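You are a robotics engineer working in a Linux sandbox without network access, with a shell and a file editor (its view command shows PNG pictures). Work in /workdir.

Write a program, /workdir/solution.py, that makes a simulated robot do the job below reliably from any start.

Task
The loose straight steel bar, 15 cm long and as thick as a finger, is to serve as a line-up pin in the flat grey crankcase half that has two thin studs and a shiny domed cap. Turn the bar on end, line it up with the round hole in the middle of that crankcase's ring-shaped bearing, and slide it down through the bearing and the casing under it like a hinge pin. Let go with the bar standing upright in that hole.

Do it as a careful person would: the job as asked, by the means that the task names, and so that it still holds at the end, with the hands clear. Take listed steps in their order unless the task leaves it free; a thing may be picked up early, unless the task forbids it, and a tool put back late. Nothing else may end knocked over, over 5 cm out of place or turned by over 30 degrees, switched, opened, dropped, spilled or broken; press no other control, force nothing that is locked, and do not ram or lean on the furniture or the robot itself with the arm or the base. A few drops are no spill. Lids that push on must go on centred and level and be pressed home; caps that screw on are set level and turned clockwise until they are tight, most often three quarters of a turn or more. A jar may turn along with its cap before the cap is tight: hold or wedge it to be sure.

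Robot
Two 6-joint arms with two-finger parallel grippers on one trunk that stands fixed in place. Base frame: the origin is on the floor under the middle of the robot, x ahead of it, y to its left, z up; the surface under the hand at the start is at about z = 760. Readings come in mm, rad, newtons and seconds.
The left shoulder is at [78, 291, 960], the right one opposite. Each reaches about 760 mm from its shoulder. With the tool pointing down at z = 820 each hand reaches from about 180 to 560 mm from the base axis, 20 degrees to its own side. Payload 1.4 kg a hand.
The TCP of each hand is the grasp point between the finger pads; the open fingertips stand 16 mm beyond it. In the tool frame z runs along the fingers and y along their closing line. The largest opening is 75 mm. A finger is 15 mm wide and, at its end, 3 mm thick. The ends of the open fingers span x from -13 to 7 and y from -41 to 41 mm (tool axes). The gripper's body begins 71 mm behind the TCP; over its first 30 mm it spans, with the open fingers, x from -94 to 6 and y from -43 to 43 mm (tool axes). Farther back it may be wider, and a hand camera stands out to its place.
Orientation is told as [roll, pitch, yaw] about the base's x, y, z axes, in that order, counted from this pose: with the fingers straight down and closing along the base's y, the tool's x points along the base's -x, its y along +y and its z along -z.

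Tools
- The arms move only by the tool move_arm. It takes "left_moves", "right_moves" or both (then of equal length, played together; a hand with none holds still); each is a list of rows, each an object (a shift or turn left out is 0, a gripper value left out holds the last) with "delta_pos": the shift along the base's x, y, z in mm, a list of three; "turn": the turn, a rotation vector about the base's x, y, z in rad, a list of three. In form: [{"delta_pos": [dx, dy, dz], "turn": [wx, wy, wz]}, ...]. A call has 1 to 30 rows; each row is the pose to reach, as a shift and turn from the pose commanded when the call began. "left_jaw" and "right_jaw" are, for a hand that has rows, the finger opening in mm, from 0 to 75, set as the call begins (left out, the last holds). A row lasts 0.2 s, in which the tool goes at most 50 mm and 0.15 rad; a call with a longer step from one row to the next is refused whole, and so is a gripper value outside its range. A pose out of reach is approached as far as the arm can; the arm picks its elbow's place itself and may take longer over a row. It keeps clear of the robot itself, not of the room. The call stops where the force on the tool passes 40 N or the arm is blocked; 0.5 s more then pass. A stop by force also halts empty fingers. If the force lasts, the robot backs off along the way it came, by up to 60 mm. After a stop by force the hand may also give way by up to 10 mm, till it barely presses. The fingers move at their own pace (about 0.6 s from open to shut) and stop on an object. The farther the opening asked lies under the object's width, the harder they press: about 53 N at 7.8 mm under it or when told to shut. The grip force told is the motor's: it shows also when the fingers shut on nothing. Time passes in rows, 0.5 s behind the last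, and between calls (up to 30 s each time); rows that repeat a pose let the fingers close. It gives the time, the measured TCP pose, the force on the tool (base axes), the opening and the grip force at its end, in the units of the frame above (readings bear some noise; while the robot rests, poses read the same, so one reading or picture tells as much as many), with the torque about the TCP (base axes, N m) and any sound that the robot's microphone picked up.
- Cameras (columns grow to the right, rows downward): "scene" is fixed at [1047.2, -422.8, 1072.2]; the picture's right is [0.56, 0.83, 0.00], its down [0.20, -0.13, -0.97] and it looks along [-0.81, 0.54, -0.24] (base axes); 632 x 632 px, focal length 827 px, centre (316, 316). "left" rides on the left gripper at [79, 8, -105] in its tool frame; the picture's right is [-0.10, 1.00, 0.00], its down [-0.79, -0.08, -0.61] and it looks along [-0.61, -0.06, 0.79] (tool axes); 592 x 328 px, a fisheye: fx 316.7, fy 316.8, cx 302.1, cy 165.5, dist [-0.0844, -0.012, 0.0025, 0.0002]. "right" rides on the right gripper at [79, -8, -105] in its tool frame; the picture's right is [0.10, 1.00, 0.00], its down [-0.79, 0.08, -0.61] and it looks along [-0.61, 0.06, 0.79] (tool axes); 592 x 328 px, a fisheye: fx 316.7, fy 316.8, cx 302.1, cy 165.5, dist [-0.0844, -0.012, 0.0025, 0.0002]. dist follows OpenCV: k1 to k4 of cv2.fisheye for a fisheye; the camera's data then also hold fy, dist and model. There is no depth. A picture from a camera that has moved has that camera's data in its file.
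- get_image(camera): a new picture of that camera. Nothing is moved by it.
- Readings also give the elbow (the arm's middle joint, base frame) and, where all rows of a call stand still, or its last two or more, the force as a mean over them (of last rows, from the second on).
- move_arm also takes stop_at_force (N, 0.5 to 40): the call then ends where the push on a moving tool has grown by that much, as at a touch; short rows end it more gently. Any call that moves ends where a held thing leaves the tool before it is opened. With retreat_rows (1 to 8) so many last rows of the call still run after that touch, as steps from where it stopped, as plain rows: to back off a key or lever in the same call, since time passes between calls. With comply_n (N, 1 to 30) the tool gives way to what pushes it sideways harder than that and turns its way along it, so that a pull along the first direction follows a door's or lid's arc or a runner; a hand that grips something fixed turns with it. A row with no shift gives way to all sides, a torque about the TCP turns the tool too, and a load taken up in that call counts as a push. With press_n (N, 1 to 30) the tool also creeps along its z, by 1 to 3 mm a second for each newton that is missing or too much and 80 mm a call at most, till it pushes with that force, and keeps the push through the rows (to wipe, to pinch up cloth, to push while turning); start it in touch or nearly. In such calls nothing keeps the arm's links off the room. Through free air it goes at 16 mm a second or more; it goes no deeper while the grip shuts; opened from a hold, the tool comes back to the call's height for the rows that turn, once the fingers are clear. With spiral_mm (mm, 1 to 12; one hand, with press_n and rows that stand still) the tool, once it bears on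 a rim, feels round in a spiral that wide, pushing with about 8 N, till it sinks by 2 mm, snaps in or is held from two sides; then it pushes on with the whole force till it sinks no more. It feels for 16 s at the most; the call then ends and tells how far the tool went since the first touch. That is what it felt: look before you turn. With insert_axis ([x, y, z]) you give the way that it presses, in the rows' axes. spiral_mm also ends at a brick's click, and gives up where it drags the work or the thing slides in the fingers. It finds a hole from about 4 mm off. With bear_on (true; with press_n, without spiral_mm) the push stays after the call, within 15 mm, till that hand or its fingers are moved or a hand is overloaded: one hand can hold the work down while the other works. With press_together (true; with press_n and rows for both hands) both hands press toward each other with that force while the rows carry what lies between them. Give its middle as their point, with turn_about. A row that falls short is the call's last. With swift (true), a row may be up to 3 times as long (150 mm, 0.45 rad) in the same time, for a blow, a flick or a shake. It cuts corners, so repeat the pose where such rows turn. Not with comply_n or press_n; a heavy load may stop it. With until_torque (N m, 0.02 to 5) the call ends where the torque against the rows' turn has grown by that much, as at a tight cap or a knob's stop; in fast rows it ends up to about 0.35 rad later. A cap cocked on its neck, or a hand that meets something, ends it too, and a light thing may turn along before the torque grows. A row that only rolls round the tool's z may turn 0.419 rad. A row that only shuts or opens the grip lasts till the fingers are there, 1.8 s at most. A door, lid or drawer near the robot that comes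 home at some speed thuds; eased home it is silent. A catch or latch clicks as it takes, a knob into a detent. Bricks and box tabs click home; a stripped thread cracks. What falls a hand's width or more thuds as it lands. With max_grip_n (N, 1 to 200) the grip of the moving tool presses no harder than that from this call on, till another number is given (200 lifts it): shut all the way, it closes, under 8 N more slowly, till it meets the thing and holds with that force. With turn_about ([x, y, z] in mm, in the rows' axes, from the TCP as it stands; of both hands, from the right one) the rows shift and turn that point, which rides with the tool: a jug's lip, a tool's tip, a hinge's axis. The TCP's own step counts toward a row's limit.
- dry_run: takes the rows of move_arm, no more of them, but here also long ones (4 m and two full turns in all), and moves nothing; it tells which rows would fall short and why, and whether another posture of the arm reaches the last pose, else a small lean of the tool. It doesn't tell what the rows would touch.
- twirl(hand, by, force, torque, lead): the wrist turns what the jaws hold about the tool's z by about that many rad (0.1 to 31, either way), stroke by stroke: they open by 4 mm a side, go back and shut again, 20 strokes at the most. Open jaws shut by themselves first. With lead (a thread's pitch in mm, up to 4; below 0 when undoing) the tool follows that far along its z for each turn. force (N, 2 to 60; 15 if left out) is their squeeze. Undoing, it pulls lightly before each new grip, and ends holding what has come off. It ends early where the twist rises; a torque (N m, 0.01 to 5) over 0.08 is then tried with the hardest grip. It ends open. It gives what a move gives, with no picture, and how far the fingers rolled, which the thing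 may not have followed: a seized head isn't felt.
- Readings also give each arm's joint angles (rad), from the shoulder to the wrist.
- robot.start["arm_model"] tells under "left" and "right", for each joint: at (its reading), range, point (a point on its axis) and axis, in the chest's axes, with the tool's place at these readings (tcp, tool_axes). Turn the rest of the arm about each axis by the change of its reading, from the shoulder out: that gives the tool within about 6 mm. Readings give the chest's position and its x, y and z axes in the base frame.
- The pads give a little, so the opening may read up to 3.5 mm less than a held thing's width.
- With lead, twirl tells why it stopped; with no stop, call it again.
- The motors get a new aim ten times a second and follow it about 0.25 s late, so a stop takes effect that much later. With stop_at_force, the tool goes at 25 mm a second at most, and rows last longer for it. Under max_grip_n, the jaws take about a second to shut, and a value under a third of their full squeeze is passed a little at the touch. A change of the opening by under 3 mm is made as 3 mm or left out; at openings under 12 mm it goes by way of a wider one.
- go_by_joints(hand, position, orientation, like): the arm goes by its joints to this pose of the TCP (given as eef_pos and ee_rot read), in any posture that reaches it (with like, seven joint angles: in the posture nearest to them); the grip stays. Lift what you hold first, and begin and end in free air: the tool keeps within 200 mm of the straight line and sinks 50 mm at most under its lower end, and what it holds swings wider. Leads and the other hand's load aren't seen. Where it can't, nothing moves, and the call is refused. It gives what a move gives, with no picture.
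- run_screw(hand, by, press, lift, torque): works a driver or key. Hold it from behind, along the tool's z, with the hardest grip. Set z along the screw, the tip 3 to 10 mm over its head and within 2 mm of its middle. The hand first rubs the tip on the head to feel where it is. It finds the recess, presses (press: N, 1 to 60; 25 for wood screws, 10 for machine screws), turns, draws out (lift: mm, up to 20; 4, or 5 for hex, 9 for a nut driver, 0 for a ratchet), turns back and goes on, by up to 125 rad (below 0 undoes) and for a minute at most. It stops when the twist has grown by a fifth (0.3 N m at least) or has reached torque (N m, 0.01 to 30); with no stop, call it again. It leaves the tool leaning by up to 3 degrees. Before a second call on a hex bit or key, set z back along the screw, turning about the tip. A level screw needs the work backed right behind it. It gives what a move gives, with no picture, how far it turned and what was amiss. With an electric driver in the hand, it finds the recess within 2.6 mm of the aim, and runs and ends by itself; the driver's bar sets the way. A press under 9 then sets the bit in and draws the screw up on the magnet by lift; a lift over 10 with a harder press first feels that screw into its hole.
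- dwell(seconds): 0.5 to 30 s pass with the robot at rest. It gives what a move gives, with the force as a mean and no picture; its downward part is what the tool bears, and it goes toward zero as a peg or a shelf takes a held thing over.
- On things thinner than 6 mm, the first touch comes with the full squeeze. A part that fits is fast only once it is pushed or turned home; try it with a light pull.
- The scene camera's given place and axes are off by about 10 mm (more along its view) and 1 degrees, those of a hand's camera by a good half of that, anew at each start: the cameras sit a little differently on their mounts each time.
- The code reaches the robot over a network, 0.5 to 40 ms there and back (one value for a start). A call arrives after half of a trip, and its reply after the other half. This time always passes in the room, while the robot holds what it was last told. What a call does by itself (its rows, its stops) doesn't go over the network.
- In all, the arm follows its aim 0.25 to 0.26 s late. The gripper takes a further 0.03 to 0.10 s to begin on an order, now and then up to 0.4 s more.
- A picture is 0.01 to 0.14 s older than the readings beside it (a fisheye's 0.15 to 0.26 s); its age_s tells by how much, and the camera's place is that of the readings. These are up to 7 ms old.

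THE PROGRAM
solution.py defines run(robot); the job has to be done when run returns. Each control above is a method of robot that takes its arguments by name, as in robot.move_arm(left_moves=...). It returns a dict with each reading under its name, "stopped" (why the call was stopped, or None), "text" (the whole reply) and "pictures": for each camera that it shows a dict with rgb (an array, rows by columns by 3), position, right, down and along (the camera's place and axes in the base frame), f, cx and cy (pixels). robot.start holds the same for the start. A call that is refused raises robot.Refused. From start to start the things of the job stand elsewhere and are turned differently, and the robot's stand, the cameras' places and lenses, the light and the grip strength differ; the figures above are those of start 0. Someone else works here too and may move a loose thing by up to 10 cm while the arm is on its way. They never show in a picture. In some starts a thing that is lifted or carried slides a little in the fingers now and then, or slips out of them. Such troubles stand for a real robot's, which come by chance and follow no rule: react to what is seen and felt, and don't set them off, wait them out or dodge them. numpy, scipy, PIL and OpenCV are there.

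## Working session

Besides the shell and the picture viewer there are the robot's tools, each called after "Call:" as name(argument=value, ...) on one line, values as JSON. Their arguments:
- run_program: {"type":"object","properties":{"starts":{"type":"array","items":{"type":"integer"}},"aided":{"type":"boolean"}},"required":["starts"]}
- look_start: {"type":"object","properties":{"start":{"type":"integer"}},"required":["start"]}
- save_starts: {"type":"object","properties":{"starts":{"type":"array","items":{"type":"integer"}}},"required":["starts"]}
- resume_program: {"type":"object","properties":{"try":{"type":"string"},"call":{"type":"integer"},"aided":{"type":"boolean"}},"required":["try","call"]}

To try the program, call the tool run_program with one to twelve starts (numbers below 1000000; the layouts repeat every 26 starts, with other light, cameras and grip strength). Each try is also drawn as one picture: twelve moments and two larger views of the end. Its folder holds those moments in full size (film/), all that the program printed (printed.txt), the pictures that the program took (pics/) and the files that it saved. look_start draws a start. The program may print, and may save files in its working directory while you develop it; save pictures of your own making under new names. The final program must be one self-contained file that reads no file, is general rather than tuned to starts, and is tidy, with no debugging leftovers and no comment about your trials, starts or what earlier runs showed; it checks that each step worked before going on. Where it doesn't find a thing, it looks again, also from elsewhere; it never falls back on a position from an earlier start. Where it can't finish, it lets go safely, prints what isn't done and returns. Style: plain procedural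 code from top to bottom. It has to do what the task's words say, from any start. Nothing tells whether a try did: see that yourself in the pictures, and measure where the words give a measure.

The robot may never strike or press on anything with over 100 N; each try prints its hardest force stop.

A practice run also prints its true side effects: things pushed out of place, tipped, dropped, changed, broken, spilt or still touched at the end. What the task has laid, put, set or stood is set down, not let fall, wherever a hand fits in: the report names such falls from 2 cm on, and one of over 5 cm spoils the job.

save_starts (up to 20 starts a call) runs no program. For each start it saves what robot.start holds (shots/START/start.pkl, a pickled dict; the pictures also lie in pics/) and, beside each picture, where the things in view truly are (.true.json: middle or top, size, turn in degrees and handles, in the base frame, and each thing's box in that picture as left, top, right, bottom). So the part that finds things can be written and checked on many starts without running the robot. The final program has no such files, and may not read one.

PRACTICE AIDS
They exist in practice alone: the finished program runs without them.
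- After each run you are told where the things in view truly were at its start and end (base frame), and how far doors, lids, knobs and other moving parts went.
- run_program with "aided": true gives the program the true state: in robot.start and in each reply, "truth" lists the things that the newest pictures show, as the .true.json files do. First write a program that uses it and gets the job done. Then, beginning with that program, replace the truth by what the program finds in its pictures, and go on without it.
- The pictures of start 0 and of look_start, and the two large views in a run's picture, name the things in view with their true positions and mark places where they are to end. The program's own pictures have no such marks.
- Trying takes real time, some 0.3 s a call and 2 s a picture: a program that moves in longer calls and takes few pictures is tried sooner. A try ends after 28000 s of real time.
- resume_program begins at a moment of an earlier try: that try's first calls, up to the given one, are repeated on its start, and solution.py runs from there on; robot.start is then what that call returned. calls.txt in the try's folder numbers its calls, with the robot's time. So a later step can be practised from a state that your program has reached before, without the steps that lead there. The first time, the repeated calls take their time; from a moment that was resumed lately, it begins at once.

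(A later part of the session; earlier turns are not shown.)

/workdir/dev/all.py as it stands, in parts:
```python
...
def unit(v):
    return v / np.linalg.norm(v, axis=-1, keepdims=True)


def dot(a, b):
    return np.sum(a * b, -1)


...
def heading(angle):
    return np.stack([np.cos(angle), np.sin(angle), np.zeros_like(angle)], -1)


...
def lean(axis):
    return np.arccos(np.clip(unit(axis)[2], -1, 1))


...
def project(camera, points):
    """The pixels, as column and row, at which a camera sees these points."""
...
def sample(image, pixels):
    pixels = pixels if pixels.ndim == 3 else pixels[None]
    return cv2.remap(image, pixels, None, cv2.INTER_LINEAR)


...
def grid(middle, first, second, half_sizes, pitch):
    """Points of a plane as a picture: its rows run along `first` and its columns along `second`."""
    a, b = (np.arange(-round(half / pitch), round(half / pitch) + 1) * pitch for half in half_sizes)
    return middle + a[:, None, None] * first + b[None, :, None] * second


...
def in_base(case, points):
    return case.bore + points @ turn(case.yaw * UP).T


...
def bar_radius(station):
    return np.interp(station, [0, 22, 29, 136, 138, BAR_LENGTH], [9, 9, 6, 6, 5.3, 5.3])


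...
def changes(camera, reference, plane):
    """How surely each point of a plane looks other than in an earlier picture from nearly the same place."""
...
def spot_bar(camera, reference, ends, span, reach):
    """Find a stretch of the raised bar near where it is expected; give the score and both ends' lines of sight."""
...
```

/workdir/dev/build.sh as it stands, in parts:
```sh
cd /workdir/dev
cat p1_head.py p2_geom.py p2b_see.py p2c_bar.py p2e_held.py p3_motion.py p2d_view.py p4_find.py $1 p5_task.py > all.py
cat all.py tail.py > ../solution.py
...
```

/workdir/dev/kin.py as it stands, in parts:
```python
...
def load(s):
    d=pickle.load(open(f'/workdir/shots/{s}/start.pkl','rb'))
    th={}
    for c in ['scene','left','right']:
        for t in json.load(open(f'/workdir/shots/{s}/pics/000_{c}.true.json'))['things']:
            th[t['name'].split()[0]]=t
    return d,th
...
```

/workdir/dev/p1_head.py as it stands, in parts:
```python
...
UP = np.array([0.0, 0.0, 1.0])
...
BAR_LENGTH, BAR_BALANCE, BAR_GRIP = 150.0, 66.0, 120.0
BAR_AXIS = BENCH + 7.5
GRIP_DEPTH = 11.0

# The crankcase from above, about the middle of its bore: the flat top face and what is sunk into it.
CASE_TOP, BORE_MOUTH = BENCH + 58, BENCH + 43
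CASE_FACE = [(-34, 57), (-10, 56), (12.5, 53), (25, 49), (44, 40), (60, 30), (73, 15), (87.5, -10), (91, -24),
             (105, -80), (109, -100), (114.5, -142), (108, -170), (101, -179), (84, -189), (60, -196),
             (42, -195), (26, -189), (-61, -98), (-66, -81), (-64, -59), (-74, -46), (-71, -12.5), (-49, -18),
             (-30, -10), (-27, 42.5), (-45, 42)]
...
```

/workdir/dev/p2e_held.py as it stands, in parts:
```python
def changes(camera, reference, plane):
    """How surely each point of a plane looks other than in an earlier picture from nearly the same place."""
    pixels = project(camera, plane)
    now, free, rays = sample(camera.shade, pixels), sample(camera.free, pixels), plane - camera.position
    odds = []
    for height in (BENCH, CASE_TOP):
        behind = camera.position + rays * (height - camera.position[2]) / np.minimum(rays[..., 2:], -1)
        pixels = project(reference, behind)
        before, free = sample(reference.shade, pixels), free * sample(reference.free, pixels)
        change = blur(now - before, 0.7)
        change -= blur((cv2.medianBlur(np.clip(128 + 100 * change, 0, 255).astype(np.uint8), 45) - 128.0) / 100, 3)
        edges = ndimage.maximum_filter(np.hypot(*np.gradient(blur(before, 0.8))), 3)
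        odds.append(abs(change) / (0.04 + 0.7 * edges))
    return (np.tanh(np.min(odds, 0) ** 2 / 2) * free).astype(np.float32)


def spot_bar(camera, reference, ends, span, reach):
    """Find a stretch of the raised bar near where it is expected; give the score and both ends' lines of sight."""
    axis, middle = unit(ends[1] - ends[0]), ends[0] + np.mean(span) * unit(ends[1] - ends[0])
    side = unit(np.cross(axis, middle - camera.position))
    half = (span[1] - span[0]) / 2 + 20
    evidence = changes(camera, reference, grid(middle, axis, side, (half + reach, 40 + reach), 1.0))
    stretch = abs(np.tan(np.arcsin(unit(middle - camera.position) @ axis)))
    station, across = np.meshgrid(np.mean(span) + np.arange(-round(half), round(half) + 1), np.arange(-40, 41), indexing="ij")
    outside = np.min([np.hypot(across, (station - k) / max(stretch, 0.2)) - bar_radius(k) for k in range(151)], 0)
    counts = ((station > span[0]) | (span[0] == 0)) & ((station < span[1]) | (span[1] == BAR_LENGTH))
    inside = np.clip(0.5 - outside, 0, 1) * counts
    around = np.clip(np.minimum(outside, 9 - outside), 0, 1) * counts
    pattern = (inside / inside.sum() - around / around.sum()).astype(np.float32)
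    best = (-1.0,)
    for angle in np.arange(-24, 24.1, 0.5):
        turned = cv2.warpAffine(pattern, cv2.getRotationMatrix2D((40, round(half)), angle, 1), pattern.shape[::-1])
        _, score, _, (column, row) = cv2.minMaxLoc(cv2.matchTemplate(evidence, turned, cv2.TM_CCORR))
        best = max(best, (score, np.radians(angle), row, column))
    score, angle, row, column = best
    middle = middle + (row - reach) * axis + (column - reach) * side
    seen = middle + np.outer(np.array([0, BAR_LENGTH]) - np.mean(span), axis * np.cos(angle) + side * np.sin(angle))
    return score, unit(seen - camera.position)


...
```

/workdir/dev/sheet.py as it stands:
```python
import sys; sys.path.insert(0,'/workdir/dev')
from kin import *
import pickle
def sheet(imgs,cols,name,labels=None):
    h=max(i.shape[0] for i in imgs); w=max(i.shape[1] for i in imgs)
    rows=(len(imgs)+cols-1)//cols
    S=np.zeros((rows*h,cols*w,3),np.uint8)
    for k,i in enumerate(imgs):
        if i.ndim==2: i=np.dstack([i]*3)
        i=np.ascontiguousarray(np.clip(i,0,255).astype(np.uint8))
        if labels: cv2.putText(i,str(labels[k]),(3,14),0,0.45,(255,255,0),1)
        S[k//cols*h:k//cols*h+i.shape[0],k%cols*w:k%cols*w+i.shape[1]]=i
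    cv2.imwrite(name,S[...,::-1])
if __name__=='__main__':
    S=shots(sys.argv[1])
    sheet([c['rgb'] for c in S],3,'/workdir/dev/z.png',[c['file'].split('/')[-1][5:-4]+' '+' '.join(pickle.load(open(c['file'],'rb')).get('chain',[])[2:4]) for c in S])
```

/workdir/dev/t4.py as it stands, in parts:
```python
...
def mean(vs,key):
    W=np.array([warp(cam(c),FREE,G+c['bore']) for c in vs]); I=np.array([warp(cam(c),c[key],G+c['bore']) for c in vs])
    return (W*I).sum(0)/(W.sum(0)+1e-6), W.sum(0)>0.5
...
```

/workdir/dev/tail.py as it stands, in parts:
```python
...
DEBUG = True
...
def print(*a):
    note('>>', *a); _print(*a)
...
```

```bash
cd /workdir/runs; for s in 28 38 42; do echo == $s; grep -B5 -A2 'left the tool' 010_start$s/log.txt | cut -c1-200;  done; echo; grep -B3 -A3 -m2 'body' 010_start30/log.txt | cut -c1-250; grep -B6 -A3 -m1 'body' 010_start35/log.txt | cut -c1-250; grep -h namespace.hand 010_start35/log.txt 010_start30/log.txt | sort | uniq | cut -c1-250
```

```text
== 28
  | 30 48.5 l 1 d[-0.4, -0.2, -4.0] 0.0 p[406.8, 81.0, 779.4] F[-0.4, -0.4, 1.4] w55.3 0.1  
  | 31 49.2 l 1 d[-0.4, -0.1, -4.0] 0.0 p[407.0, 80.6, 777.1] F[1.0, 0.1, 3.7] w55.4 0.1  
  | 32 49.9 l 1 d[-0.5, 0.1, -4.0] 0.0 p[406.9, 80.3, 776.9] F[1.9, -1.6, 5.0] w55.3 0.0  
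  | 33 50.6 l 1 d[0.0, 0.0, -4.0] 0.0 p[406.7, 80.0, 776.5] F[2.2, -2.4, 5.6] w55.3 0.1  
  | 34 52.5 l 5 d[0.0, 0.0, 0.0] 0.0 p[409.1, 81.9, 776.7] F[2.8, -2.1, 5.8] w10.1 53.7  
  | 35 54.2 l 6 d[0.0, 0.0, 50.0] 0.0 p[401.6, 85.2, 805.0] F[-0.1, 0.0, -1.8] w0.0 41.8 stopped in row 6 (left hand): the held thing left the tool; the commanded pose is now the measured one 
  | 36 56.5 l 5 d[0.0, 0.0, 0.0] 0.0 p[401.9, 85.2, 804.6] F[-0.2, -0.4, 0.4] w54.5 0.1  
  | 37 57.9 l 4 d[0.0, 0.0, 50.0] 0.0 p[399.5, 86.8, 847.1] F[-0.1, 0.7, -1.6] w54.5 0.0  
--
  | 81 115.7 l 1 d[-0.0, 0.4, -4.0] 0.0 p[356.5, 72.1, 780.6] F[-0.3, 0.2, 2.5] w54.6 0.1  
  | 82 116.4 l 1 d[0.0, 0.3, -4.0] 0.0 p[357.0, 72.3, 780.5] F[0.0, -2.6, 3.3] w54.6 0.0  
  | 83 117.2 l 1 d[0.0, 0.0, -4.0] 0.0 p[356.8, 72.0, 780.1] F[-2.0, 2.9, 6.0] w54.5 0.1  
  | 84 119.1 l 5 d[0.0, 0.0, 0.0] 0.0 p[357.7, 71.8, 780.1] F[-0.8, -1.8, 5.6] w10.3 53.6  
  | 85 120.8 l 6 d[0.0, 0.0, 50.0] 0.0 p[351.2, 76.8, 809.0] F[-0.5, -0.8, -3.6] w10.3 53.9  
  | 86 122.0 l 4 d[0.0, 0.0, 43.5] 0.0 p[351.0, 76.6, 852.0] F[0.5, -0.1, -2.4] w0.0 41.0 stopped in row 4 (left hand): the held thing left the tool; the commanded pose is now the measured one 
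>> FAILED
== 38
  | 29 44.4 l 1 d[0.5, -0.3, -4.0] 0.0 p[395.2, 47.0, 780.8] F[-3.4, 1.2, 4.0] w55.2 0.1  
  | 30 45.2 l 1 d[0.6, 0.1, -4.0] 0.0 p[395.3, 47.1, 780.3] F[-4.8, 2.4, 5.9] w55.2 0.1  
  | 31 45.9 l 1 d[0.0, 0.0, -4.0] 0.0 p[394.9, 46.8, 780.0] F[-3.9, 2.8, 7.2] w55.2 0.0  
  | 32 47.9 l 5 d[0.0, 0.0, 0.0] 0.0 p[404.5, 42.5, 779.4] F[-2.9, 1.5, 4.1] w10.4 57.8  
  | 33 49.6 l 6 d[0.0, 0.0, 50.0] 0.0 p[392.1, 51.6, 805.5] F[-0.2, 0.2, -3.1] w10.4 58.5  
  | 34 50.8 l 4 d[0.0, 0.0, 44.2] 0.0 p[394.0, 51.0, 851.4] F[0.7, 0.3, -2.3] w0.0 42.6 stopped in row 4 (left hand): the held thing left the tool; the commanded pose is now the measured one 
>> FAILED
== 42
  | 50 75.4 l 1 d[0.1, 0.2, -4.0] 0.0 p[362.5, 93.7, 783.2] F[-0.4, 0.9, 1.7] w55.1 0.0  
  | 51 76.1 l 1 d[-0.2, 0.6, -4.0] 0.0 p[363.1, 94.3, 780.1] F[-1.1, 0.8, 3.1] w55.1 0.1  
  | 52 76.8 l 1 d[-0.5, 0.2, -4.0] 0.0 p[363.0, 94.0, 779.8] F[-0.4, -0.3, 4.8] w55.1 0.1  
  | 53 77.6 l 1 d[0.0, 0.0, -4.0] 0.0 p[363.4, 93.9, 779.4] F[-0.3, 0.0, 5.6] w55.1 0.1  
  | 54 79.5 l 5 d[0.0, 0.0, 0.0] 0.0 p[359.9, 95.5, 779.1] F[-2.0, 1.2, 4.5] w10.4 54.2  
  | 55 81.6 l 6 d[0.0, 0.0, 50.0] 0.0 p[357.1, 98.2, 810.3] F[0.5, 0.4, -0.6] w0.0 41.5 stopped in row 6 (left hand): the held thing left the tool; the commanded pose is now the measured one 
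  | 56 83.5 l 5 d[0.0, 0.0, 0.0] 0.0 p[357.1, 98.2, 810.3] F[0.4, 0.0, -0.4] w55.1 0.1  
  | 57 84.8 l 4 d[0.0, 0.0, 50.0] 0.0 p[356.5, 99.6, 855.0] F[3.0, -4.4, -2.3] w55.1 0.0  
--
  | 70 102.9 l 1 d[-0.4, 0.2, -4.0] 0.0 p[356.1, 97.7, 784.1] F[0.1, 0.9, 1.4] w55.4 0.0  
  | 71 103.6 l 1 d[-0.1, -0.1, -4.0] 0.0 p[356.3, 97.3, 780.1] F[-0.2, 0.1, 2.7] w55.4 0.1  
  | 72 104.4 l 1 d[-0.2, 0.1, -4.0] 0.0 p[356.2, 97.1, 779.9] F[0.4, -0.3, 3.3] w55.4 0.2  
  | 73 105.1 l 1 d[0.0, 0.0, -4.0] 0.0 p[356.3, 97.0, 779.6] F[-1.2, 2.4, 5.5] w55.4 0.0  
  | 74 107.0 l 5 d[0.0, 0.0, 0.0] 0.0 p[352.2, 98.7, 779.1] F[-2.5, 1.3, 4.7] w10.1 54.3  
  | 75 108.6 l 6 d[0.0, 0.0, 50.0] 0.0 p[350.2, 101.5, 810.8] F[1.1, 0.0, -2.0] w0.0 37.3 stopped in row 6 (left hand): the held thing left the tool; the commanded pose is now the measured one 
  | 76 110.5 l 5 d[0.0, 0.0, 0.0] 0.0 p[350.0, 101.5, 810.4] F[-0.7, 1.2, 0.1] w54.5 0.1  
  | 77 111.9 l 4 d[0.0, 0.0, 50.0] 0.0 p[348.9, 103.0, 855.6] F[0.2, 0.1, -2.1] w54.5 0.0  

  | 59 89.8 l 22 d[-56.9, 202.0, 50.3] 98.6 p[289.1, 348.7, 950.6] F[-3.5, -1.3, -2.0] w0.0 41.7  
  | 60 96.3 r 30 d[-15.8, 475.2, -47.8] 168.2 p[274.9, 124.5, 906.5] F[-2.2, -8.5, -0.7] w54.9 0.0  
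  | 61 98.0 r 6 d[-1.5, 43.6, -4.4] 15.3 p[273.6, 170.1, 903.7] F[-1.2, -8.0, -1.0] w54.9 0.1  
  | 62 99.2 r 5 d[0.0, -0.0, -65.0] 0.0 p[273.3, 174.0, 850.9] F[0.4, -0.9, 2.5] w54.9 0.2  ["right hand out of reach, approached as far as the arm can: row 3 (row 3: the arm would meet the robot's body; short by 6.0 mm and 0.0 rad)"]
  | 63 99.9 r 2 d[-0.6, -5.2, -18.1] 0.0 p[273.7, 173.9, 850.9] F[0.4, -0.5, 0.7] w54.9 0.0  ["right hand out of reach, approached as far as the arm can: row 1 (row 1: the arm would meet the robot's body; short by 19.0 mm and 0.0 rad)"]
  # shot 12 right ['track_bar', 'take', 'run'] [([321.0, 162.0, 767.0], 172.0, 140, [751.0, 782.0])]
  | 65 100.6 r 4 d[-1.0, -5.1, -45.1] 1.2 p[273.7, 173.9, 850.9] F[0.1, -0.4, 1.2] w54.9 0.1  ["right hand out of reach, approached as far as the arm can: row 1 (row 1: the arm would meet the robot's body; short by 15.0 mm and 0.0 rad)"]
  | 66 101.4 r 2 d[-0.6, -3.0, -14.0] 0.0 p[273.7, 173.9, 850.9] F[-0.5, -0.7, 2.5] w54.9 0.1  ["right hand out of reach, approached as far as the arm can: row 1 (row 1: the arm would meet the robot's body; short by 8.0 mm and 0.0 rad)"]
  # shot 4 left ['look_at', 'find_bar', 'run'] [([315.0, 61.0, 769.0], -142.0, 0, [760.0, 779.0])]
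look left 45.31004303683677 0.24 [334.32 105.83 899.51]
  | 11 21.1 l 7 d[-36.1, -36.0, -129.4] 12.8 p[335.3, 108.0, 898.4] F[2.4, -2.9, 0.1] w0.0 35.7  
  # shot 5 left ['look_at', 'inspect', 'find_bar'] [([315.0, 61.0, 769.0], -142.0, 0, [760.0, 779.0])]
namespace(hand='left', station=120.0, facing=1, slant=np.float64(0.3490658503988659), tip=0, opening=55.0, merit=np.float64(0.25))
  | 13 25.7 l 20 d[-57.7, -74.8, -1.7] 108.7 p[278.4, 30.0, 900.6] F[0.3, -0.9, 0.7] w55.4 0.0  
  | 14 26.9 l 5 d[0.0, -0.0, -65.0] 0.0 p[278.8, 29.0, 842.6] F[0.0, 1.3, 2.8] w55.4 0.1  ["left hand out of reach, approached as far as the arm can: row 3 (row 3: the arm would meet the robot's body; short by 6.0 mm and 0.0 rad)"]
  | 15 27.6 l 2 d[-2.2, 2.0, -9.8] 0.0 p[278.8, 29.1, 842.7] F[0.2, 1.1, 2.0] w55.4 0.0  ["left hand out of reach, approached as far as the arm can: row 1 (row 1: the arm would meet the robot's body; short by 11.0 mm and 0.0 rad)"]
  # shot 6 left ['track_bar', 'take', 'run'] [([315.0, 61.0, 769.0], -142.0, 0, [760.0, 779.0])]
  | 17 28.4 l 3 d[-2.2, 1.9, -36.9] 1.0 p[278.8, 29.1, 842.7] F[-0.1, -0.2, 1.6] w55.4 0.1  ["left hand out of reach, approached as far as the arm can: row 1 (row 1: the arm would meet the robot's body; short by 18.0 mm and 0.0 rad)"]
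namespace(hand='left', station=120.0, facing=1, slant=np.float64(0.3490658503988659), tip=0, opening=55.0, merit=np.float64(0.25))
namespace(hand='left', station=66.0, facing=-1, slant=0, tip=0, opening=55.0, merit=0.45000000000000007) [[367.5  204.95 767.5 ] [292.5   75.05 767.5 ]]
namespace(hand='left', station=66.0, facing=-1, slant=0, tip=0, opening=55.0, merit=0.45000000000000007) [[367.5  244.95 767.5 ] [292.5  115.05 767.5 ]]
namespace(hand='right', station=120.0, facing=1, slant=np.float64(0.24434609527920614), tip=0.12, opening=55.0, merit=np.float64(-0.24269107610519708))
namespace(hand='right', station=120.0, facing=1, slant=np.float64(0.24434609527920614), tip=0.12, opening=55.0, merit=np.float64(-0.2502383357478783))
namespace(hand='right', station=120.0, facing=1, slant=np.float64(0.3490658503988659), tip=0, opening=55.0, merit=np.float64(0.25))
```

```bash
cd /workdir/runs; sed -n '/namespace(hand/,$p' 010_start30/log.txt | head -62 | cut -c1-215 | grep -v 'd\[.*-4.0\] 0.0'
```

```text
namespace(hand='right', station=120.0, facing=1, slant=np.float64(0.24434609527920614), tip=0.12, opening=55.0, merit=np.float64(-0.2502383357478783))
namespace(hand='left', station=66.0, facing=-1, slant=0, tip=0, opening=55.0, merit=0.45000000000000007) [[367.5  204.95 767.5 ] [292.5   75.05 767.5 ]]
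  | 13 27.3 l 18 d[-38.5, 26.3, -1.7] 85.4 p[291.7, 117.3, 898.6] F[-1.3, 1.8, -0.2] w55.1 0.0  
  | 14 28.8 l 5 d[0.0, 0.0, -65.0] 0.0 p[294.9, 114.7, 837.7] F[-0.4, 0.4, 1.1] w55.1 0.0  
  | 15 29.8 l 2 d[-2.4, 2.2, -4.2] 0.0 p[290.8, 117.8, 832.1] F[0.3, 0.6, 1.6] w55.1 0.0  
  # shot 6 left ['track_bar', 'take', 'run'] [([287.0, 124.0, 769.0], 128.0, 3, [759.0, 779.0])]
  | 17 30.9 l 3 d[1.7, -0.9, -25.6] 0.5 p[293.5, 116.1, 808.5] F[0.0, 0.4, 1.8] w55.1 0.0  
  | 18 31.8 l 2 d[-1.0, 0.8, -2.0] 0.0 p[292.6, 116.8, 806.9] F[0.1, -0.5, 1.8] w55.1 0.1  
  | 19 32.7 l 2 d[-0.0, 0.1, -14.0] 0.0 p[292.3, 116.3, 790.9] F[0.1, -0.2, 2.2] w55.1 0.1  
  | 26 39.0 l 5 d[0.0, 0.0, 0.0] 0.0 p[291.4, 114.5, 775.7] F[-0.3, 0.4, 8.7] w10.3 55.0  
  | 27 40.7 l 6 d[0.0, 0.0, 50.0] 0.0 p[286.7, 119.5, 807.6] F[0.2, 0.7, -2.9] w10.3 54.6  
  | 28 42.6 l 6 d[43.2, 29.0, 2.8] 19.1 p[334.7, 147.4, 818.2] F[0.6, -0.2, -0.7] w0.0 41.4 stopped in row 6 (left hand): the held thing left the tool; the commanded pose is now the measured one 
  | 29 44.4 l 5 d[0.0, 0.0, 0.0] 0.0 p[334.6, 147.2, 818.2] F[-0.5, 0.3, -0.3] w40.1 0.0  
  | 30 45.7 l 4 d[0.0, 0.0, 60.0] 0.0 p[331.3, 148.4, 873.0] F[-1.5, 0.7, -2.2] w40.1 0.0  
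look left 41.400483088968905 0.49 [ 181.56   95.2  1022.2 ]
  | 31 46.8 l 3 d[0.0, 0.0, 21.8] 0.0 p[333.5, 148.2, 894.5] F[0.4, 0.6, -1.6] w40.1 0.0  
  | 32 49.4 l 10 d[-153.1, -52.2, 122.2] 20.7 p[182.7, 95.2, 1017.1] F[1.6, 0.0, -2.8] w0.0 42.2  
  # shot 7 left ['look_at', 'find_bar', 'run'] [([334.0, 172.0, 767.0], 151.0, 130, [751.0, 782.0])]
look left 44.0 1.25 [355.15 189.03 900.04]
  | 34 54.1 l 21 d[173.6, 93.8, -122.2] 92.3 p[355.3, 187.1, 902.5] F[-1.2, -0.4, 1.7] w0.0 42.7  
  # shot 8 left ['look_at', 'inspect', 'find_bar'] [([334.0, 172.0, 767.0], 151.0, 130, [751.0, 782.0])]
namespace(hand='right', station=120.0, facing=1, slant=np.float64(0.24434609527920614), tip=0.12, opening=55.0, merit=np.float64(-0.24269107610519708))
namespace(hand='left', station=66.0, facing=-1, slant=0, tip=0, opening=55.0, merit=0.45000000000000007) [[367.5  244.95 767.5 ] [292.5  115.05 767.5 ]]
  | 36 58.8 l 18 d[-13.3, -21.4, -1.5] 89.9 p[340.3, 167.2, 898.8] F[-4.7, 1.8, -0.1] w54.5 0.0  
  | 37 60.3 l 5 d[0.0, 0.0, -65.0] 0.0 p[343.3, 164.7, 837.4] F[-0.9, 0.3, 1.3] w54.5 0.1  
  | 38 61.2 l 2 d[-1.4, 2.9, -3.9] 0.0 p[341.5, 167.0, 833.3] F[0.6, 0.4, 1.2] w54.5 0.1  
  # shot 9 left ['track_bar', 'take', 'run'] [([334.0, 172.0, 767.0], 151.0, 130, [751.0, 782.0])]
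  | 40 62.4 l 3 d[0.4, 0.6, -26.8] 0.6 p[341.6, 169.2, 806.4] F[0.5, -0.4, 1.1] w54.5 0.0  
  | 41 63.3 l 2 d[0.2, -0.9, -14.0] 0.0 p[342.3, 168.2, 792.9] F[-0.5, -0.3, 1.0] w54.5 0.0  
  | 42 64.0 l 1 d[-0.3, -0.3, -4.4] 0.0 p[342.1, 168.8, 787.9] F[-0.1, -0.7, 3.1] w54.5 0.1  
  | 48 69.5 l 5 d[0.0, 0.0, 0.0] 0.0 p[340.6, 162.6, 775.0] F[2.1, -2.1, 6.9] w10.1 55.2  
  | 49 71.2 l 6 d[0.0, 0.0, 50.0] 0.0 p[334.8, 170.0, 807.9] F[-2.7, 1.6, -3.0] w10.1 55.0  
  | 50 72.8 l 5 d[-4.6, 18.9, 2.1] 12.0 p[333.9, 187.9, 811.1] F[2.6, -1.0, -2.0] w10.1 54.6  
  | 51 74.2 l 17 d[0.0, 0.0, 0.0] 77.2 p[334.3, 188.0, 812.6] F[0.4, 0.6, -0.5] w0.0 42.3 stopped in row 3 (left hand): the held thing left the tool; the commanded pose is now the measured one 
  | 52 75.9 l 5 d[0.0, 0.0, 0.0] 0.0 p[334.2, 187.8, 812.6] F[0.3, -0.6, 0.0] w40.1 0.2  
  | 53 77.2 l 4 d[0.0, 0.0, 60.0] 0.0 p[330.5, 189.2, 867.6] F[1.6, -0.8, -1.2] w40.1 0.0  
look left 42.0 0.48 [ 187.79  118.22 1022.2 ]
  | 54 78.4 l 3 d[0.0, 0.0, 27.4] 0.0 p[333.0, 189.2, 896.7] F[-0.3, 0.2, -1.9] w40.1 0.1  
  | 55 80.9 l 10 d[-146.5, -69.8, 122.2] 29.3 p[188.6, 120.7, 1018.9] F[1.3, 0.4, -1.5] w0.0 42.3  
  # shot 10 left ['look_at', 'find_bar', 'run'] [([321.0, 162.0, 767.0], 172.0, 140, [751.0, 782.0])]
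look left 44.598206241955516 1.2 [346.91 148.02 899.68]
  | 57 84.8 l 17 d[159.1, 29.8, -122.5] 70.8 p[347.2, 146.7, 903.5] F[-0.1, -0.4, 0.8] w0.0 42.7  
  # shot 11 left ['look_at', 'inspect', 'find_bar'] [([321.0, 162.0, 767.0], 172.0, 140, [751.0, 782.0])]
namespace(hand='right', station=120.0, facing=1, slant=np.float64(0.3490658503988659), tip=0, opening=55.0, merit=np.float64(0.25))
  | 59 89.8 l 22 d[-56.9, 202.0, 50.3] 98.6 p[289.1, 348.7, 950.6] F[-3.5, -1.3, -2.0] w0.0 41.7  
  | 60 96.3 r 30 d[-15.8, 475.2, -47.8] 168.2 p[274.9, 124.5, 906.5] F[-2.2, -8.5, -0.7] w54.9 0.0  
  | 61 98.0 r 6 d[-1.5, 43.6, -4.4] 15.3 p[273.6, 170.1, 903.7] F[-1.2, -8.0, -1.0] w54.9 0.1  
  | 62 99.2 r 5 d[0.0, -0.0, -65.0] 0.0 p[273.3, 174.0, 850.9] F[0.4, -0.9, 2.5] w54.9 0.2  ["right hand out of reach, approached as far as the arm can: row 3 (row 3: the arm would meet the robot's body; short by 6.
  | 63 99.9 r 2 d[-0.6, -5.2, -18.1] 0.0 p[273.7, 173.9, 850.9] F[0.4, -0.5, 0.7] w54.9 0.0  ["right hand out of reach, approached as far as the arm can: row 1 (row 1: the arm would meet the robot's body; short by 1
  # shot 12 right ['track_bar', 'take', 'run'] [([321.0, 162.0, 767.0], 172.0, 140, [751.0, 782.0])]
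  | 65 100.6 r 4 d[-1.0, -5.1, -45.1] 1.2 p[273.7, 173.9, 850.9] F[0.1, -0.4, 1.2] w54.9 0.1  ["right hand out of reach, approached as far as the arm can: row 1 (row 1: the arm would meet the robot's body; short by 
```

View /workdir/runs/010_start38/film.png

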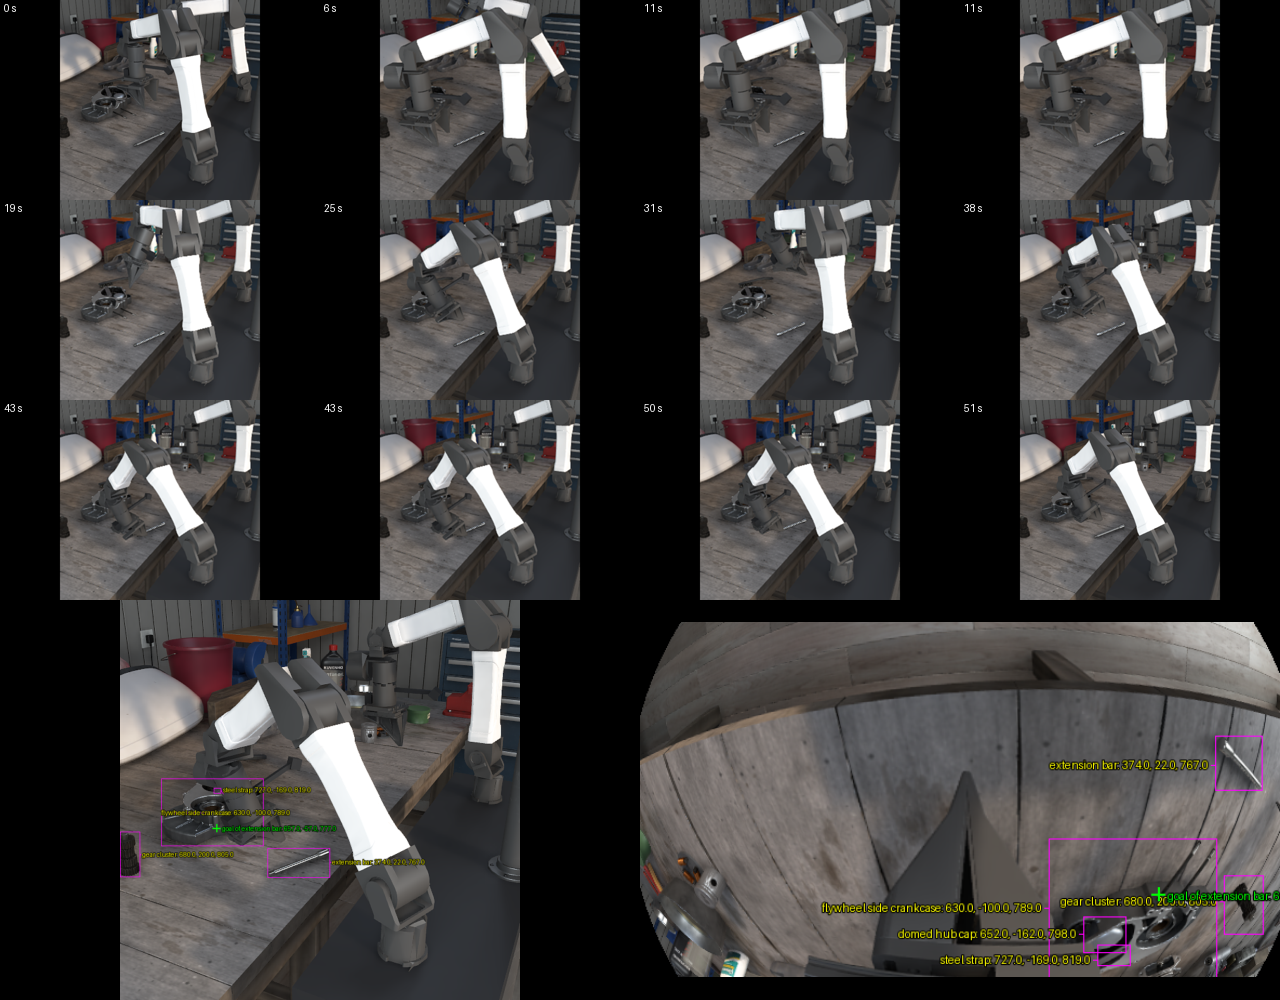

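```bash
cd /workdir/dev; cat > t22.py <<'E'
from lib import *
imgs=[];lab=[]
for run,n in (('010_start34',10),('010_start29',10),('010_start42',19),('010_start27',20)):
    d=pickle.load(open(f'/workdir/runs/{run}/sights_{n:02d}.pkl','rb'))
    ends=d['ends']
    for cam,ref in d['sights']:
        axis=unit(ends[1]-ends[0]); mid=ends[0]+40*axis; side=unit(np.cross(axis,mid-cam.position))
        pl=grid(mid,-axis,side,(90,45),0.5)
        now=np.exp(sample(cam.shade,project(cam,pl)))-12; bef=np.exp(sample(ref.shade,project(ref,pl)))-12
        ev=cv2.resize(changes(cam,ref,grid(mid,-axis,side,(90,45),1.0)),now.shape[::-1])*255
        imgs+= [now*1.3,bef*1.3,ev]; lab+=[run[4:],'','']
sheet(imgs,6*2,'z.png',lab)
E
python3 t22.py
```

```text
(no output)
```

View /workdir/dev/z.png

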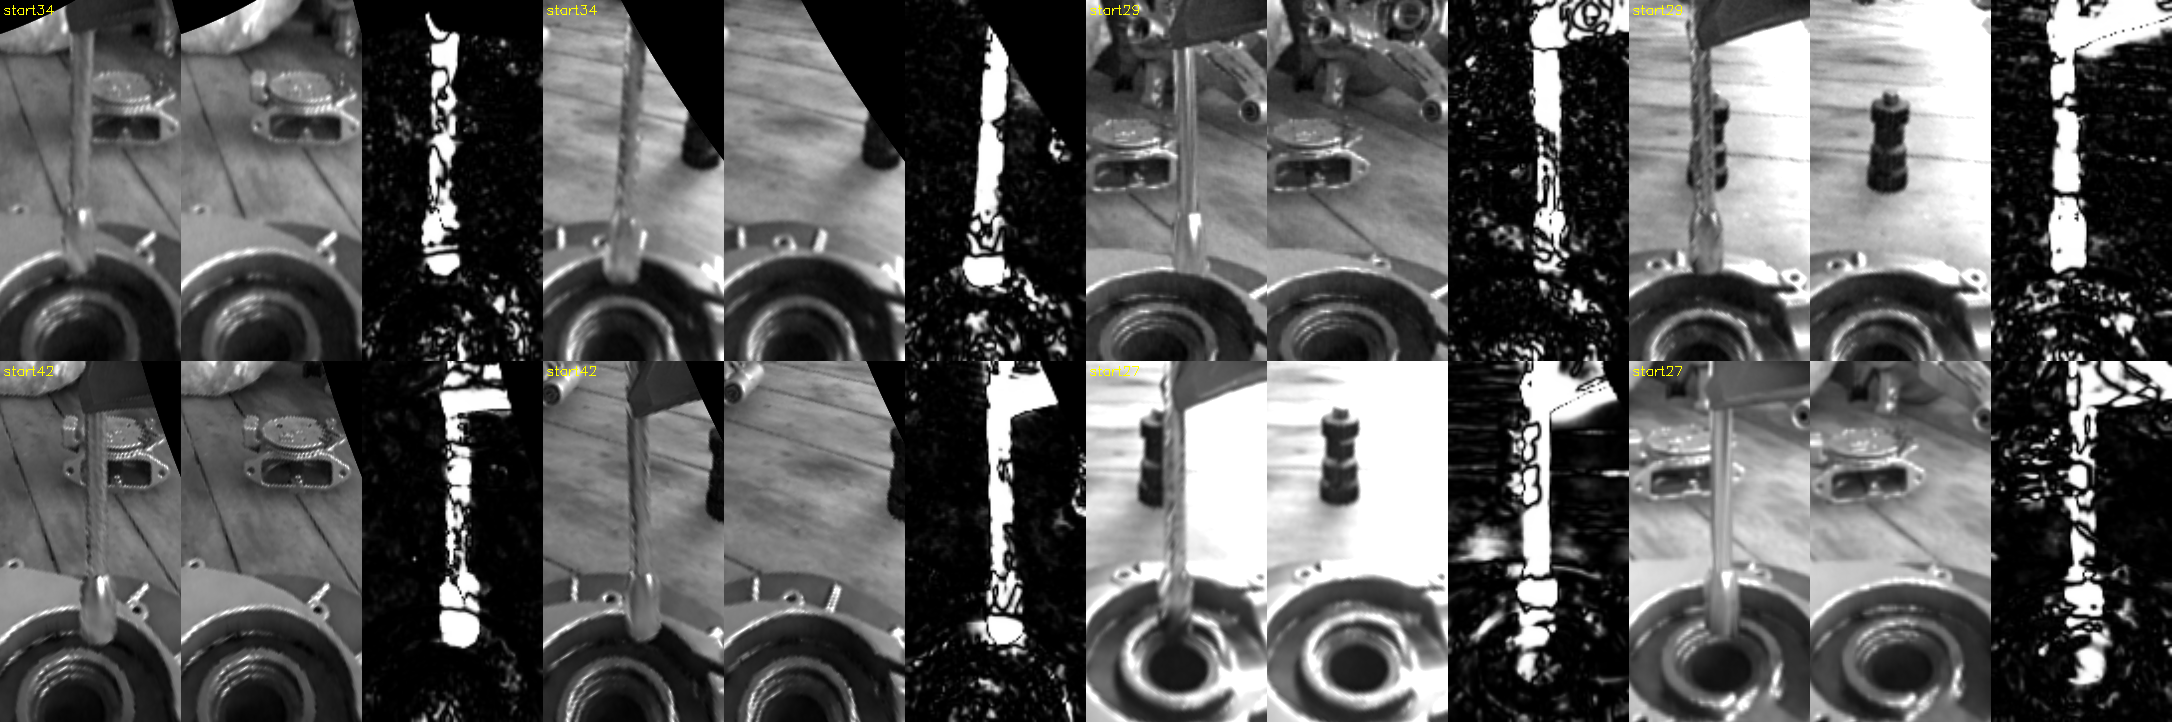

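```bash
cd /workdir/dev; cat > t23.py <<'E'
from lib import *
note=lambda *a:None
import lib; lib.note=note
imgs=[];lab=[]
for run,n in (('010_start34',10),('010_start29',10),('010_start42',19),('010_start27',20)):
    d=pickle.load(open(f'/workdir/runs/{run}/sights_{n:02d}.pkl','rb'))
    ends=d['ends']; case=d['case']; T={t['name'].split()[0]:t for t in d['truth']}
    b=T['extension']; bore=np.array(T['stator']['top'][:2]+[760.])
    mid=in_base(case,np.array(b['centre'])-bore); print(run,'case',case.bore,np.degrees(case.yaw).round(1),'true mid',mid,b['tilt'],b['yaw'],b['foot_top_z'])
    E=ends
    for cam,ref in d['sights']:
        sc,rays=spot_bar(cam,ref,E,d['span'],50)
        # height where head ray passes nearest to the vertical through mid
        r=rays[0]; t=np.dot((mid-cam.position)[:2],r[:2])/np.dot(r[:2],r[:2]); print('   ',round(sc,2),'cam',cam.position-case.bore,'head',cam.position+t*r-[*mid[:2],0], 'elev',np.degrees(np.arcsin(r[2])).round())
        im=np.dstack([np.exp(cam.shade)-12]*3).clip(0,255).astype(np.uint8).copy()
        pts=project(cam,in_base(case,np.c_[np.array(CASE_FACE),np.full(len(CASE_FACE),58)]))
        k=3; im=cv2.resize(im,None,fx=k,fy=k,interpolation=cv2.INTER_CUBIC)
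        cv2.polylines(im,[((pts+.5)*k).astype(np.int32)],True,(255,0,0),1)
        pts=project(cam,case.bore+43*UP+15.5*heading(np.linspace(0,6.3,30))); cv2.polylines(im,[((pts+.5)*k).astype(np.int32)],True,(0,255,0),1)
        q=project(cam,np.array([cam.position+t*r, mid-75*UP, mid+75*UP]))
        for p,c in zip(q,((255,255,0),(0,255,255),(0,255,255))): cv2.circle(im,((p+.5)*k).astype(int),3,c,-1)
        c=((project(cam,case.bore+80*UP)+.5)*k).astype(int)
        im=np.pad(im,((300,300),(300,300),(0,0)))[c[1]+50:c[1]+550,c[0]+50:c[0]+550]
        imgs.append(im); lab.append(run)
sheet(imgs[:4],4,'z.png',lab)
E
python3 t23.py
```

```text
010_start34 case [660.5 -54.1 760. ] -1.0 true mid [655.5 -54.  926. ] 93 164.0 [850.0, 1001.0]
    0.6 cam [-240.7  -65.4  281.5] head [  0.8  -3.2 851.8] elev -38.0
    0.67 cam [-103.7 -215.9  282.4] head [  2.6  -1.3 875.5] elev -35.0
010_start29 case [668.4 -46.2 760. ] 0.9 true mid [673.  -25.1 916. ] 88 16.0 [840.0, 991.0]
    0.6 cam [-236.  -146.7  247.5] head [  0.2  -0.3 860.3] elev -27.0
    0.76 cam [ -25.6 -265.5  270. ] head [ -3.4   0.3 842.3] elev -33.0
010_start42 case [660.2 -52.  760. ] 2.4 true mid [654.9 -45.2 925. ] 90 -33.0 [850.0, 1001.0]
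    0.67 cam [-225.9  -80.6  292.8] head [ -0.6   1.4 845.8] elev -41.0
    0.62 cam [-111.7 -213.8  298.8] head [ -3.2   1.5 866.3] elev -38.0
010_start27 case [672.2 -48.8 760. ] 0.9 true mid [673.2 -45.8 898. ] 91 109.0 [822.0, 973.0]
    0.64 cam [  -5.4 -269.8  261. ] head [  0.8  -0.  817.7] elev -37.0
    0.51 cam [-228.2 -146.   248.8] head [  1.   -1.6 828.9] elev -33.0
```

View /workdir/dev/z.png

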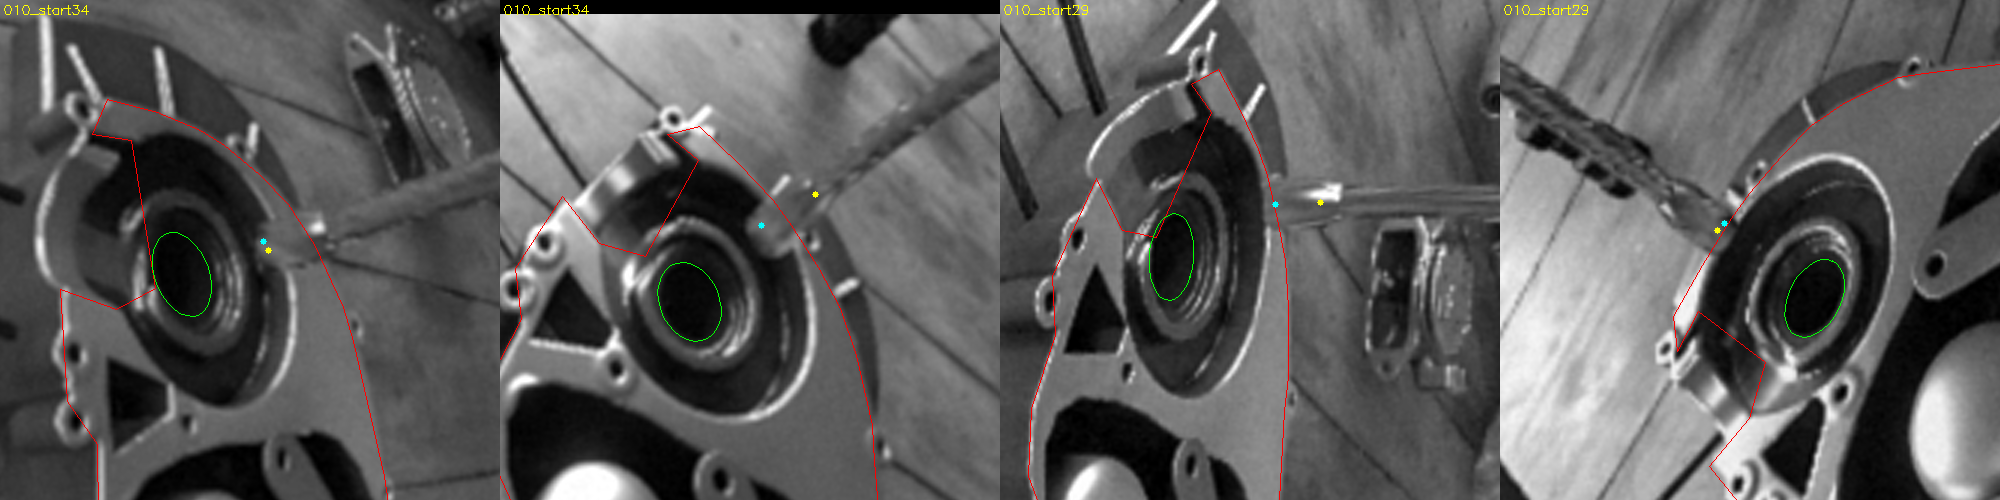

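```bash
cd /workdir/dev; python3 - <<'E'
s=open('p2e_held.py').read()
i=s.index('def spot_bar')
s=s[:i].replace('''    """How surely each point of a plane looks other than in an earlier picture from nearly the same place."""''','''    """Whether each point of a plane looks other (0.5) or the same (-0.5) as in an earlier picture from there."""''').replace("return (np.tanh(np.min(odds, 0) ** 2 / 2) * free).astype(np.float32)","return (np.tanh(np.min(odds, 0) ** 2 / 2) - 0.5) * free")
s+='''def spot_bar(camera, reference, ends, heights, reach):
    """Find the raised bar near where it is expected, by what has changed between two heights.

    Gives the normal of the plane through camera and bar, and a score for each of the SLIDES along the bar.
    """
    axis, middle = unit(ends[1] - ends[0]), ends.mean(0)
    side = unit(np.cross(axis, middle - camera.position))
    plane = grid(middle, axis, side, (95 + SLIDES[-1], 50 + reach), 1.0)
    counts = (heights[0] < plane[..., 2]) & (plane[..., 2] < heights[1])
    evidence = np.float32(changes(camera, reference, plane) * counts)
    stretch = max(abs(np.tan(np.arcsin(unit(middle - camera.position) @ axis))), 0.2)
    station, across = np.meshgrid(BAR_LENGTH / 2 + np.arange(-95, 96), np.arange(-50, 51), indexing="ij")
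    outside = np.min([np.hypot(across, (station - k) / stretch) - bar_radius(k) for k in range(151)], 0)
    pattern = np.float32(np.clip(0.5 - outside, 0, 1) - 0.4 * np.clip(np.minimum(outside, 9 - outside), 0, 1)) / 1200
    angles = np.arange(-reach / 2, reach / 2 + 0.1, 0.5)
    turned = [cv2.warpAffine(pattern, cv2.getRotationMatrix2D((50, 95), angle, 1), pattern.shape[::-1]) for angle in angles]
    scores = np.array([cv2.matchTemplate(evidence, each, cv2.TM_CCORR) for each in turned])
    k, row, column = np.unravel_index(scores.argmax(), scores.shape)
    middle = middle + SLIDES[row] * axis + (column - reach) * side
    normal = np.cross(axis + side * np.tan(np.radians(angles[k])), middle - camera.position)
    return unit(normal), scores.max((0, 2))


def triangulate_bar(sights, ends, heights):
    """The raised bar's ends from two pairs of a picture and its reference, or None if they don't both show it."""
    for reach in (50, 8):
        normals, scores = zip(*[spot_bar(camera, reference, ends, heights, reach) for camera, reference in sights])
        axis = unit(np.cross(*normals))
        axis *= np.sign(axis[2])
        best = np.argmax(np.sum(scores, 0))
        if DEBUG: note('tri', reach, np.round(np.array(scores)[:, best], 2), SLIDES[np.argmax(scores, 1)], SLIDES[best], np.degrees(axis[:2]))
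        if min(score[best] for score in scores) < 0.1 or lean(axis) > 0.6:
            return None
        middle = ends.mean(0) + SLIDES[best] * unit(ends[1] - ends[0])
        rows = np.array([*normals, axis])
        middle = np.linalg.solve(rows, dot(rows, np.array([camera.position for camera, _ in sights] + [middle])))
        ends = middle + np.outer([-0.5, 0.5], axis) * BAR_LENGTH
    return ends
'''
open('p2e_held.py','w').write(s)
h=open('p1_head.py').read()
h=h.replace("GRIP_DEPTH = 11.0\n","GRIP_DEPTH = 11.0\nSLIDES = np.arange(-45, 46)\n")
open('p1_head.py','w').write(h)
E
cat > t24.py <<'E'
from lib import *
import lib; L=[]; lib.note=lambda *a:L.append(' '.join(map(str,a)))
err=[]
for f in sorted(glob.glob('/workdir/runs/'+(sys.argv[1] if len(sys.argv)>1 else '0[01]*')+'/sights_*.pkl')):
    d=pickle.load(open(f,'rb'))
    if not d['truth']: continue
    ends=d['ends']; case=d['case']; T={t['name'].split()[0]:t for t in d['truth']}
    if 'stator' not in T or 'extension' not in T: continue
    b=T['extension']; bore=np.array(T['stator']['top'][:2]+[760.])
    mid=in_base(case,np.array(b['centre'])-bore)
    H=d.get('heights') or ((0,ends[0,2]+90) if d['span'][0]==0 else (CASE_TOP,2000))
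    L.clear(); t=time.time(); E=triangulate_bar(d['sights'],ends,H)
    if E is None: print(f[14:],'NONE',L); continue
    e=E.mean(0)-mid; err.append(e)
    if np.abs(e).max()>float(sys.argv[2] if len(sys.argv)>2 else 0): print(f[14:],e,'lean',np.degrees(lean(E[1]-E[0])).round(1),'tilt',b['tilt'],L[-1][6:])
err=np.array(err); print(len(err),err.mean(0),err.std(0),np.abs(err).max(0),time.time()-t)
E
python3 t24.py '0[01]*' 3
```

```text
009_start5/sights_13.pkl [-3.6 -5.1 -1.5] lean 3.8 tilt 91 [0.5 0.6] [-10 -10] -10 [-0.8 -3.8]
009_start5/sights_15.pkl [-3.  -4.2 -2. ] lean 0.4 tilt 94 [0.5 0.4] [-3  2] -1 [ 0.4 -0.1]
009_start5/sights_17.pkl [-1.9 -2.6  8. ] lean 0.0 tilt 92 [0.5 0.5] [ 1 -8] 0 [0. 0.]
010_start27/sights_18.pkl [  0.7  -1.7 -26.4] lean 3.6 tilt 91 [0.4 0.6] [-3 16] -3 [-0.2 -3.5]
010_start27/sights_20.pkl [  0.7  -1.8 -25.5] lean 3.0 tilt 91 [0.6 0.4] [17 -3] -2 [-0.2 -3. ]
010_start29/sights_10.pkl [-0.8 -3.7  1.1] lean 2.5 tilt 88 [0.4 0.7] [-8 -7] -7 [ 2.3 -1. ]
010_start29/sights_12.pkl [-0.8 -3.7  1.1] lean 2.5 tilt 88 [0.7 0.4] [-8 -9] -8 [ 2.3 -1. ]
010_start29/sights_14.pkl [-0.8 -3.7  1.1] lean 2.5 tilt 88 [0.4 0.7] [-9 -7] -8 [ 2.3 -1. ]
010_start29/sights_16.pkl [-0.8 -3.8  1.1] lean 2.5 tilt 88 [0.7 0.4] [-7 -9] -8 [ 2.3 -1. ]
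010_start29/sights_18.pkl [-0.8 -3.8  1.1] lean 2.5 tilt 88 [0.4 0.7] [-8 -7] -7 [ 2.3 -1. ]
010_start29/sights_20.pkl [-0.9 -5.1  1.2] lean 2.8 tilt 88 [0.7 0.4] [-8 -9] -8 [ 2.2 -1.6]
010_start34/sights_10.pkl [-0.8 -3.7 -2.9] lean 3.0 tilt 93 [0.4 0.6] [ 3 -2] 2 [-2.9 -0.8]
010_start34/sights_12.pkl [-0.8 -3.7 -2.9] lean 3.4 tilt 93 [0.6 0.4] [-2  5] 3 [-3.1 -1.3]
010_start34/sights_14.pkl [-0.6 -3.7 -5.9] lean 3.0 tilt 93 [0.4 0.6] [ 4 -2] -1 [-2.9 -0.8]
010_start34/sights_16.pkl [-0.7 -3.7 -5.9] lean 3.0 tilt 93 [0.6 0.4] [-3  4] -1 [-2.9 -0.8]
010_start34/sights_18.pkl [-0.7 -3.7 -2.8] lean 2.4 tilt 93 [0.4 0.6] [5 0] 3 [-2.3 -0.7]
010_start34/sights_20.pkl [-0.5 -3.5 -3.9] lean 3.3 tilt 93 [0.6 0.4] [2 4] 2 [-2.8 -1.7]
010_start40/sights_10.pkl [ -0.7  -1.2 -13.2] lean 7.3 tilt 87 [0.6 0.8] [-23  -5] -18 [ 1.4 -7.1]
010_start40/sights_12.pkl [ 0.1 -3.7  2.1] lean 1.7 tilt 90 [0.6 0.5] [ -2 -13] -2 [ 1.  -1.4]
010_start41/sights_17.pkl [ 2.1 -0.  -5. ] lean 2.4 tilt 92 [0.4 0.5] [-2 -7] -6 [-0.3  2.4]
46 [-0.5 -1.9 -2.3] [1.2 1.8 5.9] [ 3.6  5.1 26.4] 0.6566216945648193
```

```bash
cd /workdir/dev; cat > t22.py <<'E'
from lib import *
imgs=[];lab=[]
for run,n in (('010_start27',18),('010_start40',10),('009_start5',17),('010_start41',17)):
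    d=pickle.load(open(f'/workdir/runs/{run}/sights_{n:02d}.pkl','rb'))
    ends=d['ends']
    for cam,ref in d['sights']:
        axis=unit(ends[1]-ends[0]); mid=ends[0]+(40 if d['span'][0]==0 else 100)*axis; side=unit(np.cross(axis,mid-cam.position))
        pl=grid(mid,-axis,side,(90,40),0.6)
        now=np.exp(sample(cam.shade,project(cam,pl)))-12; bef=np.exp(sample(ref.shade,project(ref,pl)))-12
        ev=(cv2.resize(changes(cam,ref,grid(mid,-axis,side,(90,40),1.0)),now.shape[::-1])+.5)*255
        imgs+= [now*1.3,bef*1.3,ev]; lab+=[run[4:],'','']
sheet(imgs,6*2,'z.png',lab)
E
python3 t22.py
```

```text
(no output)
```

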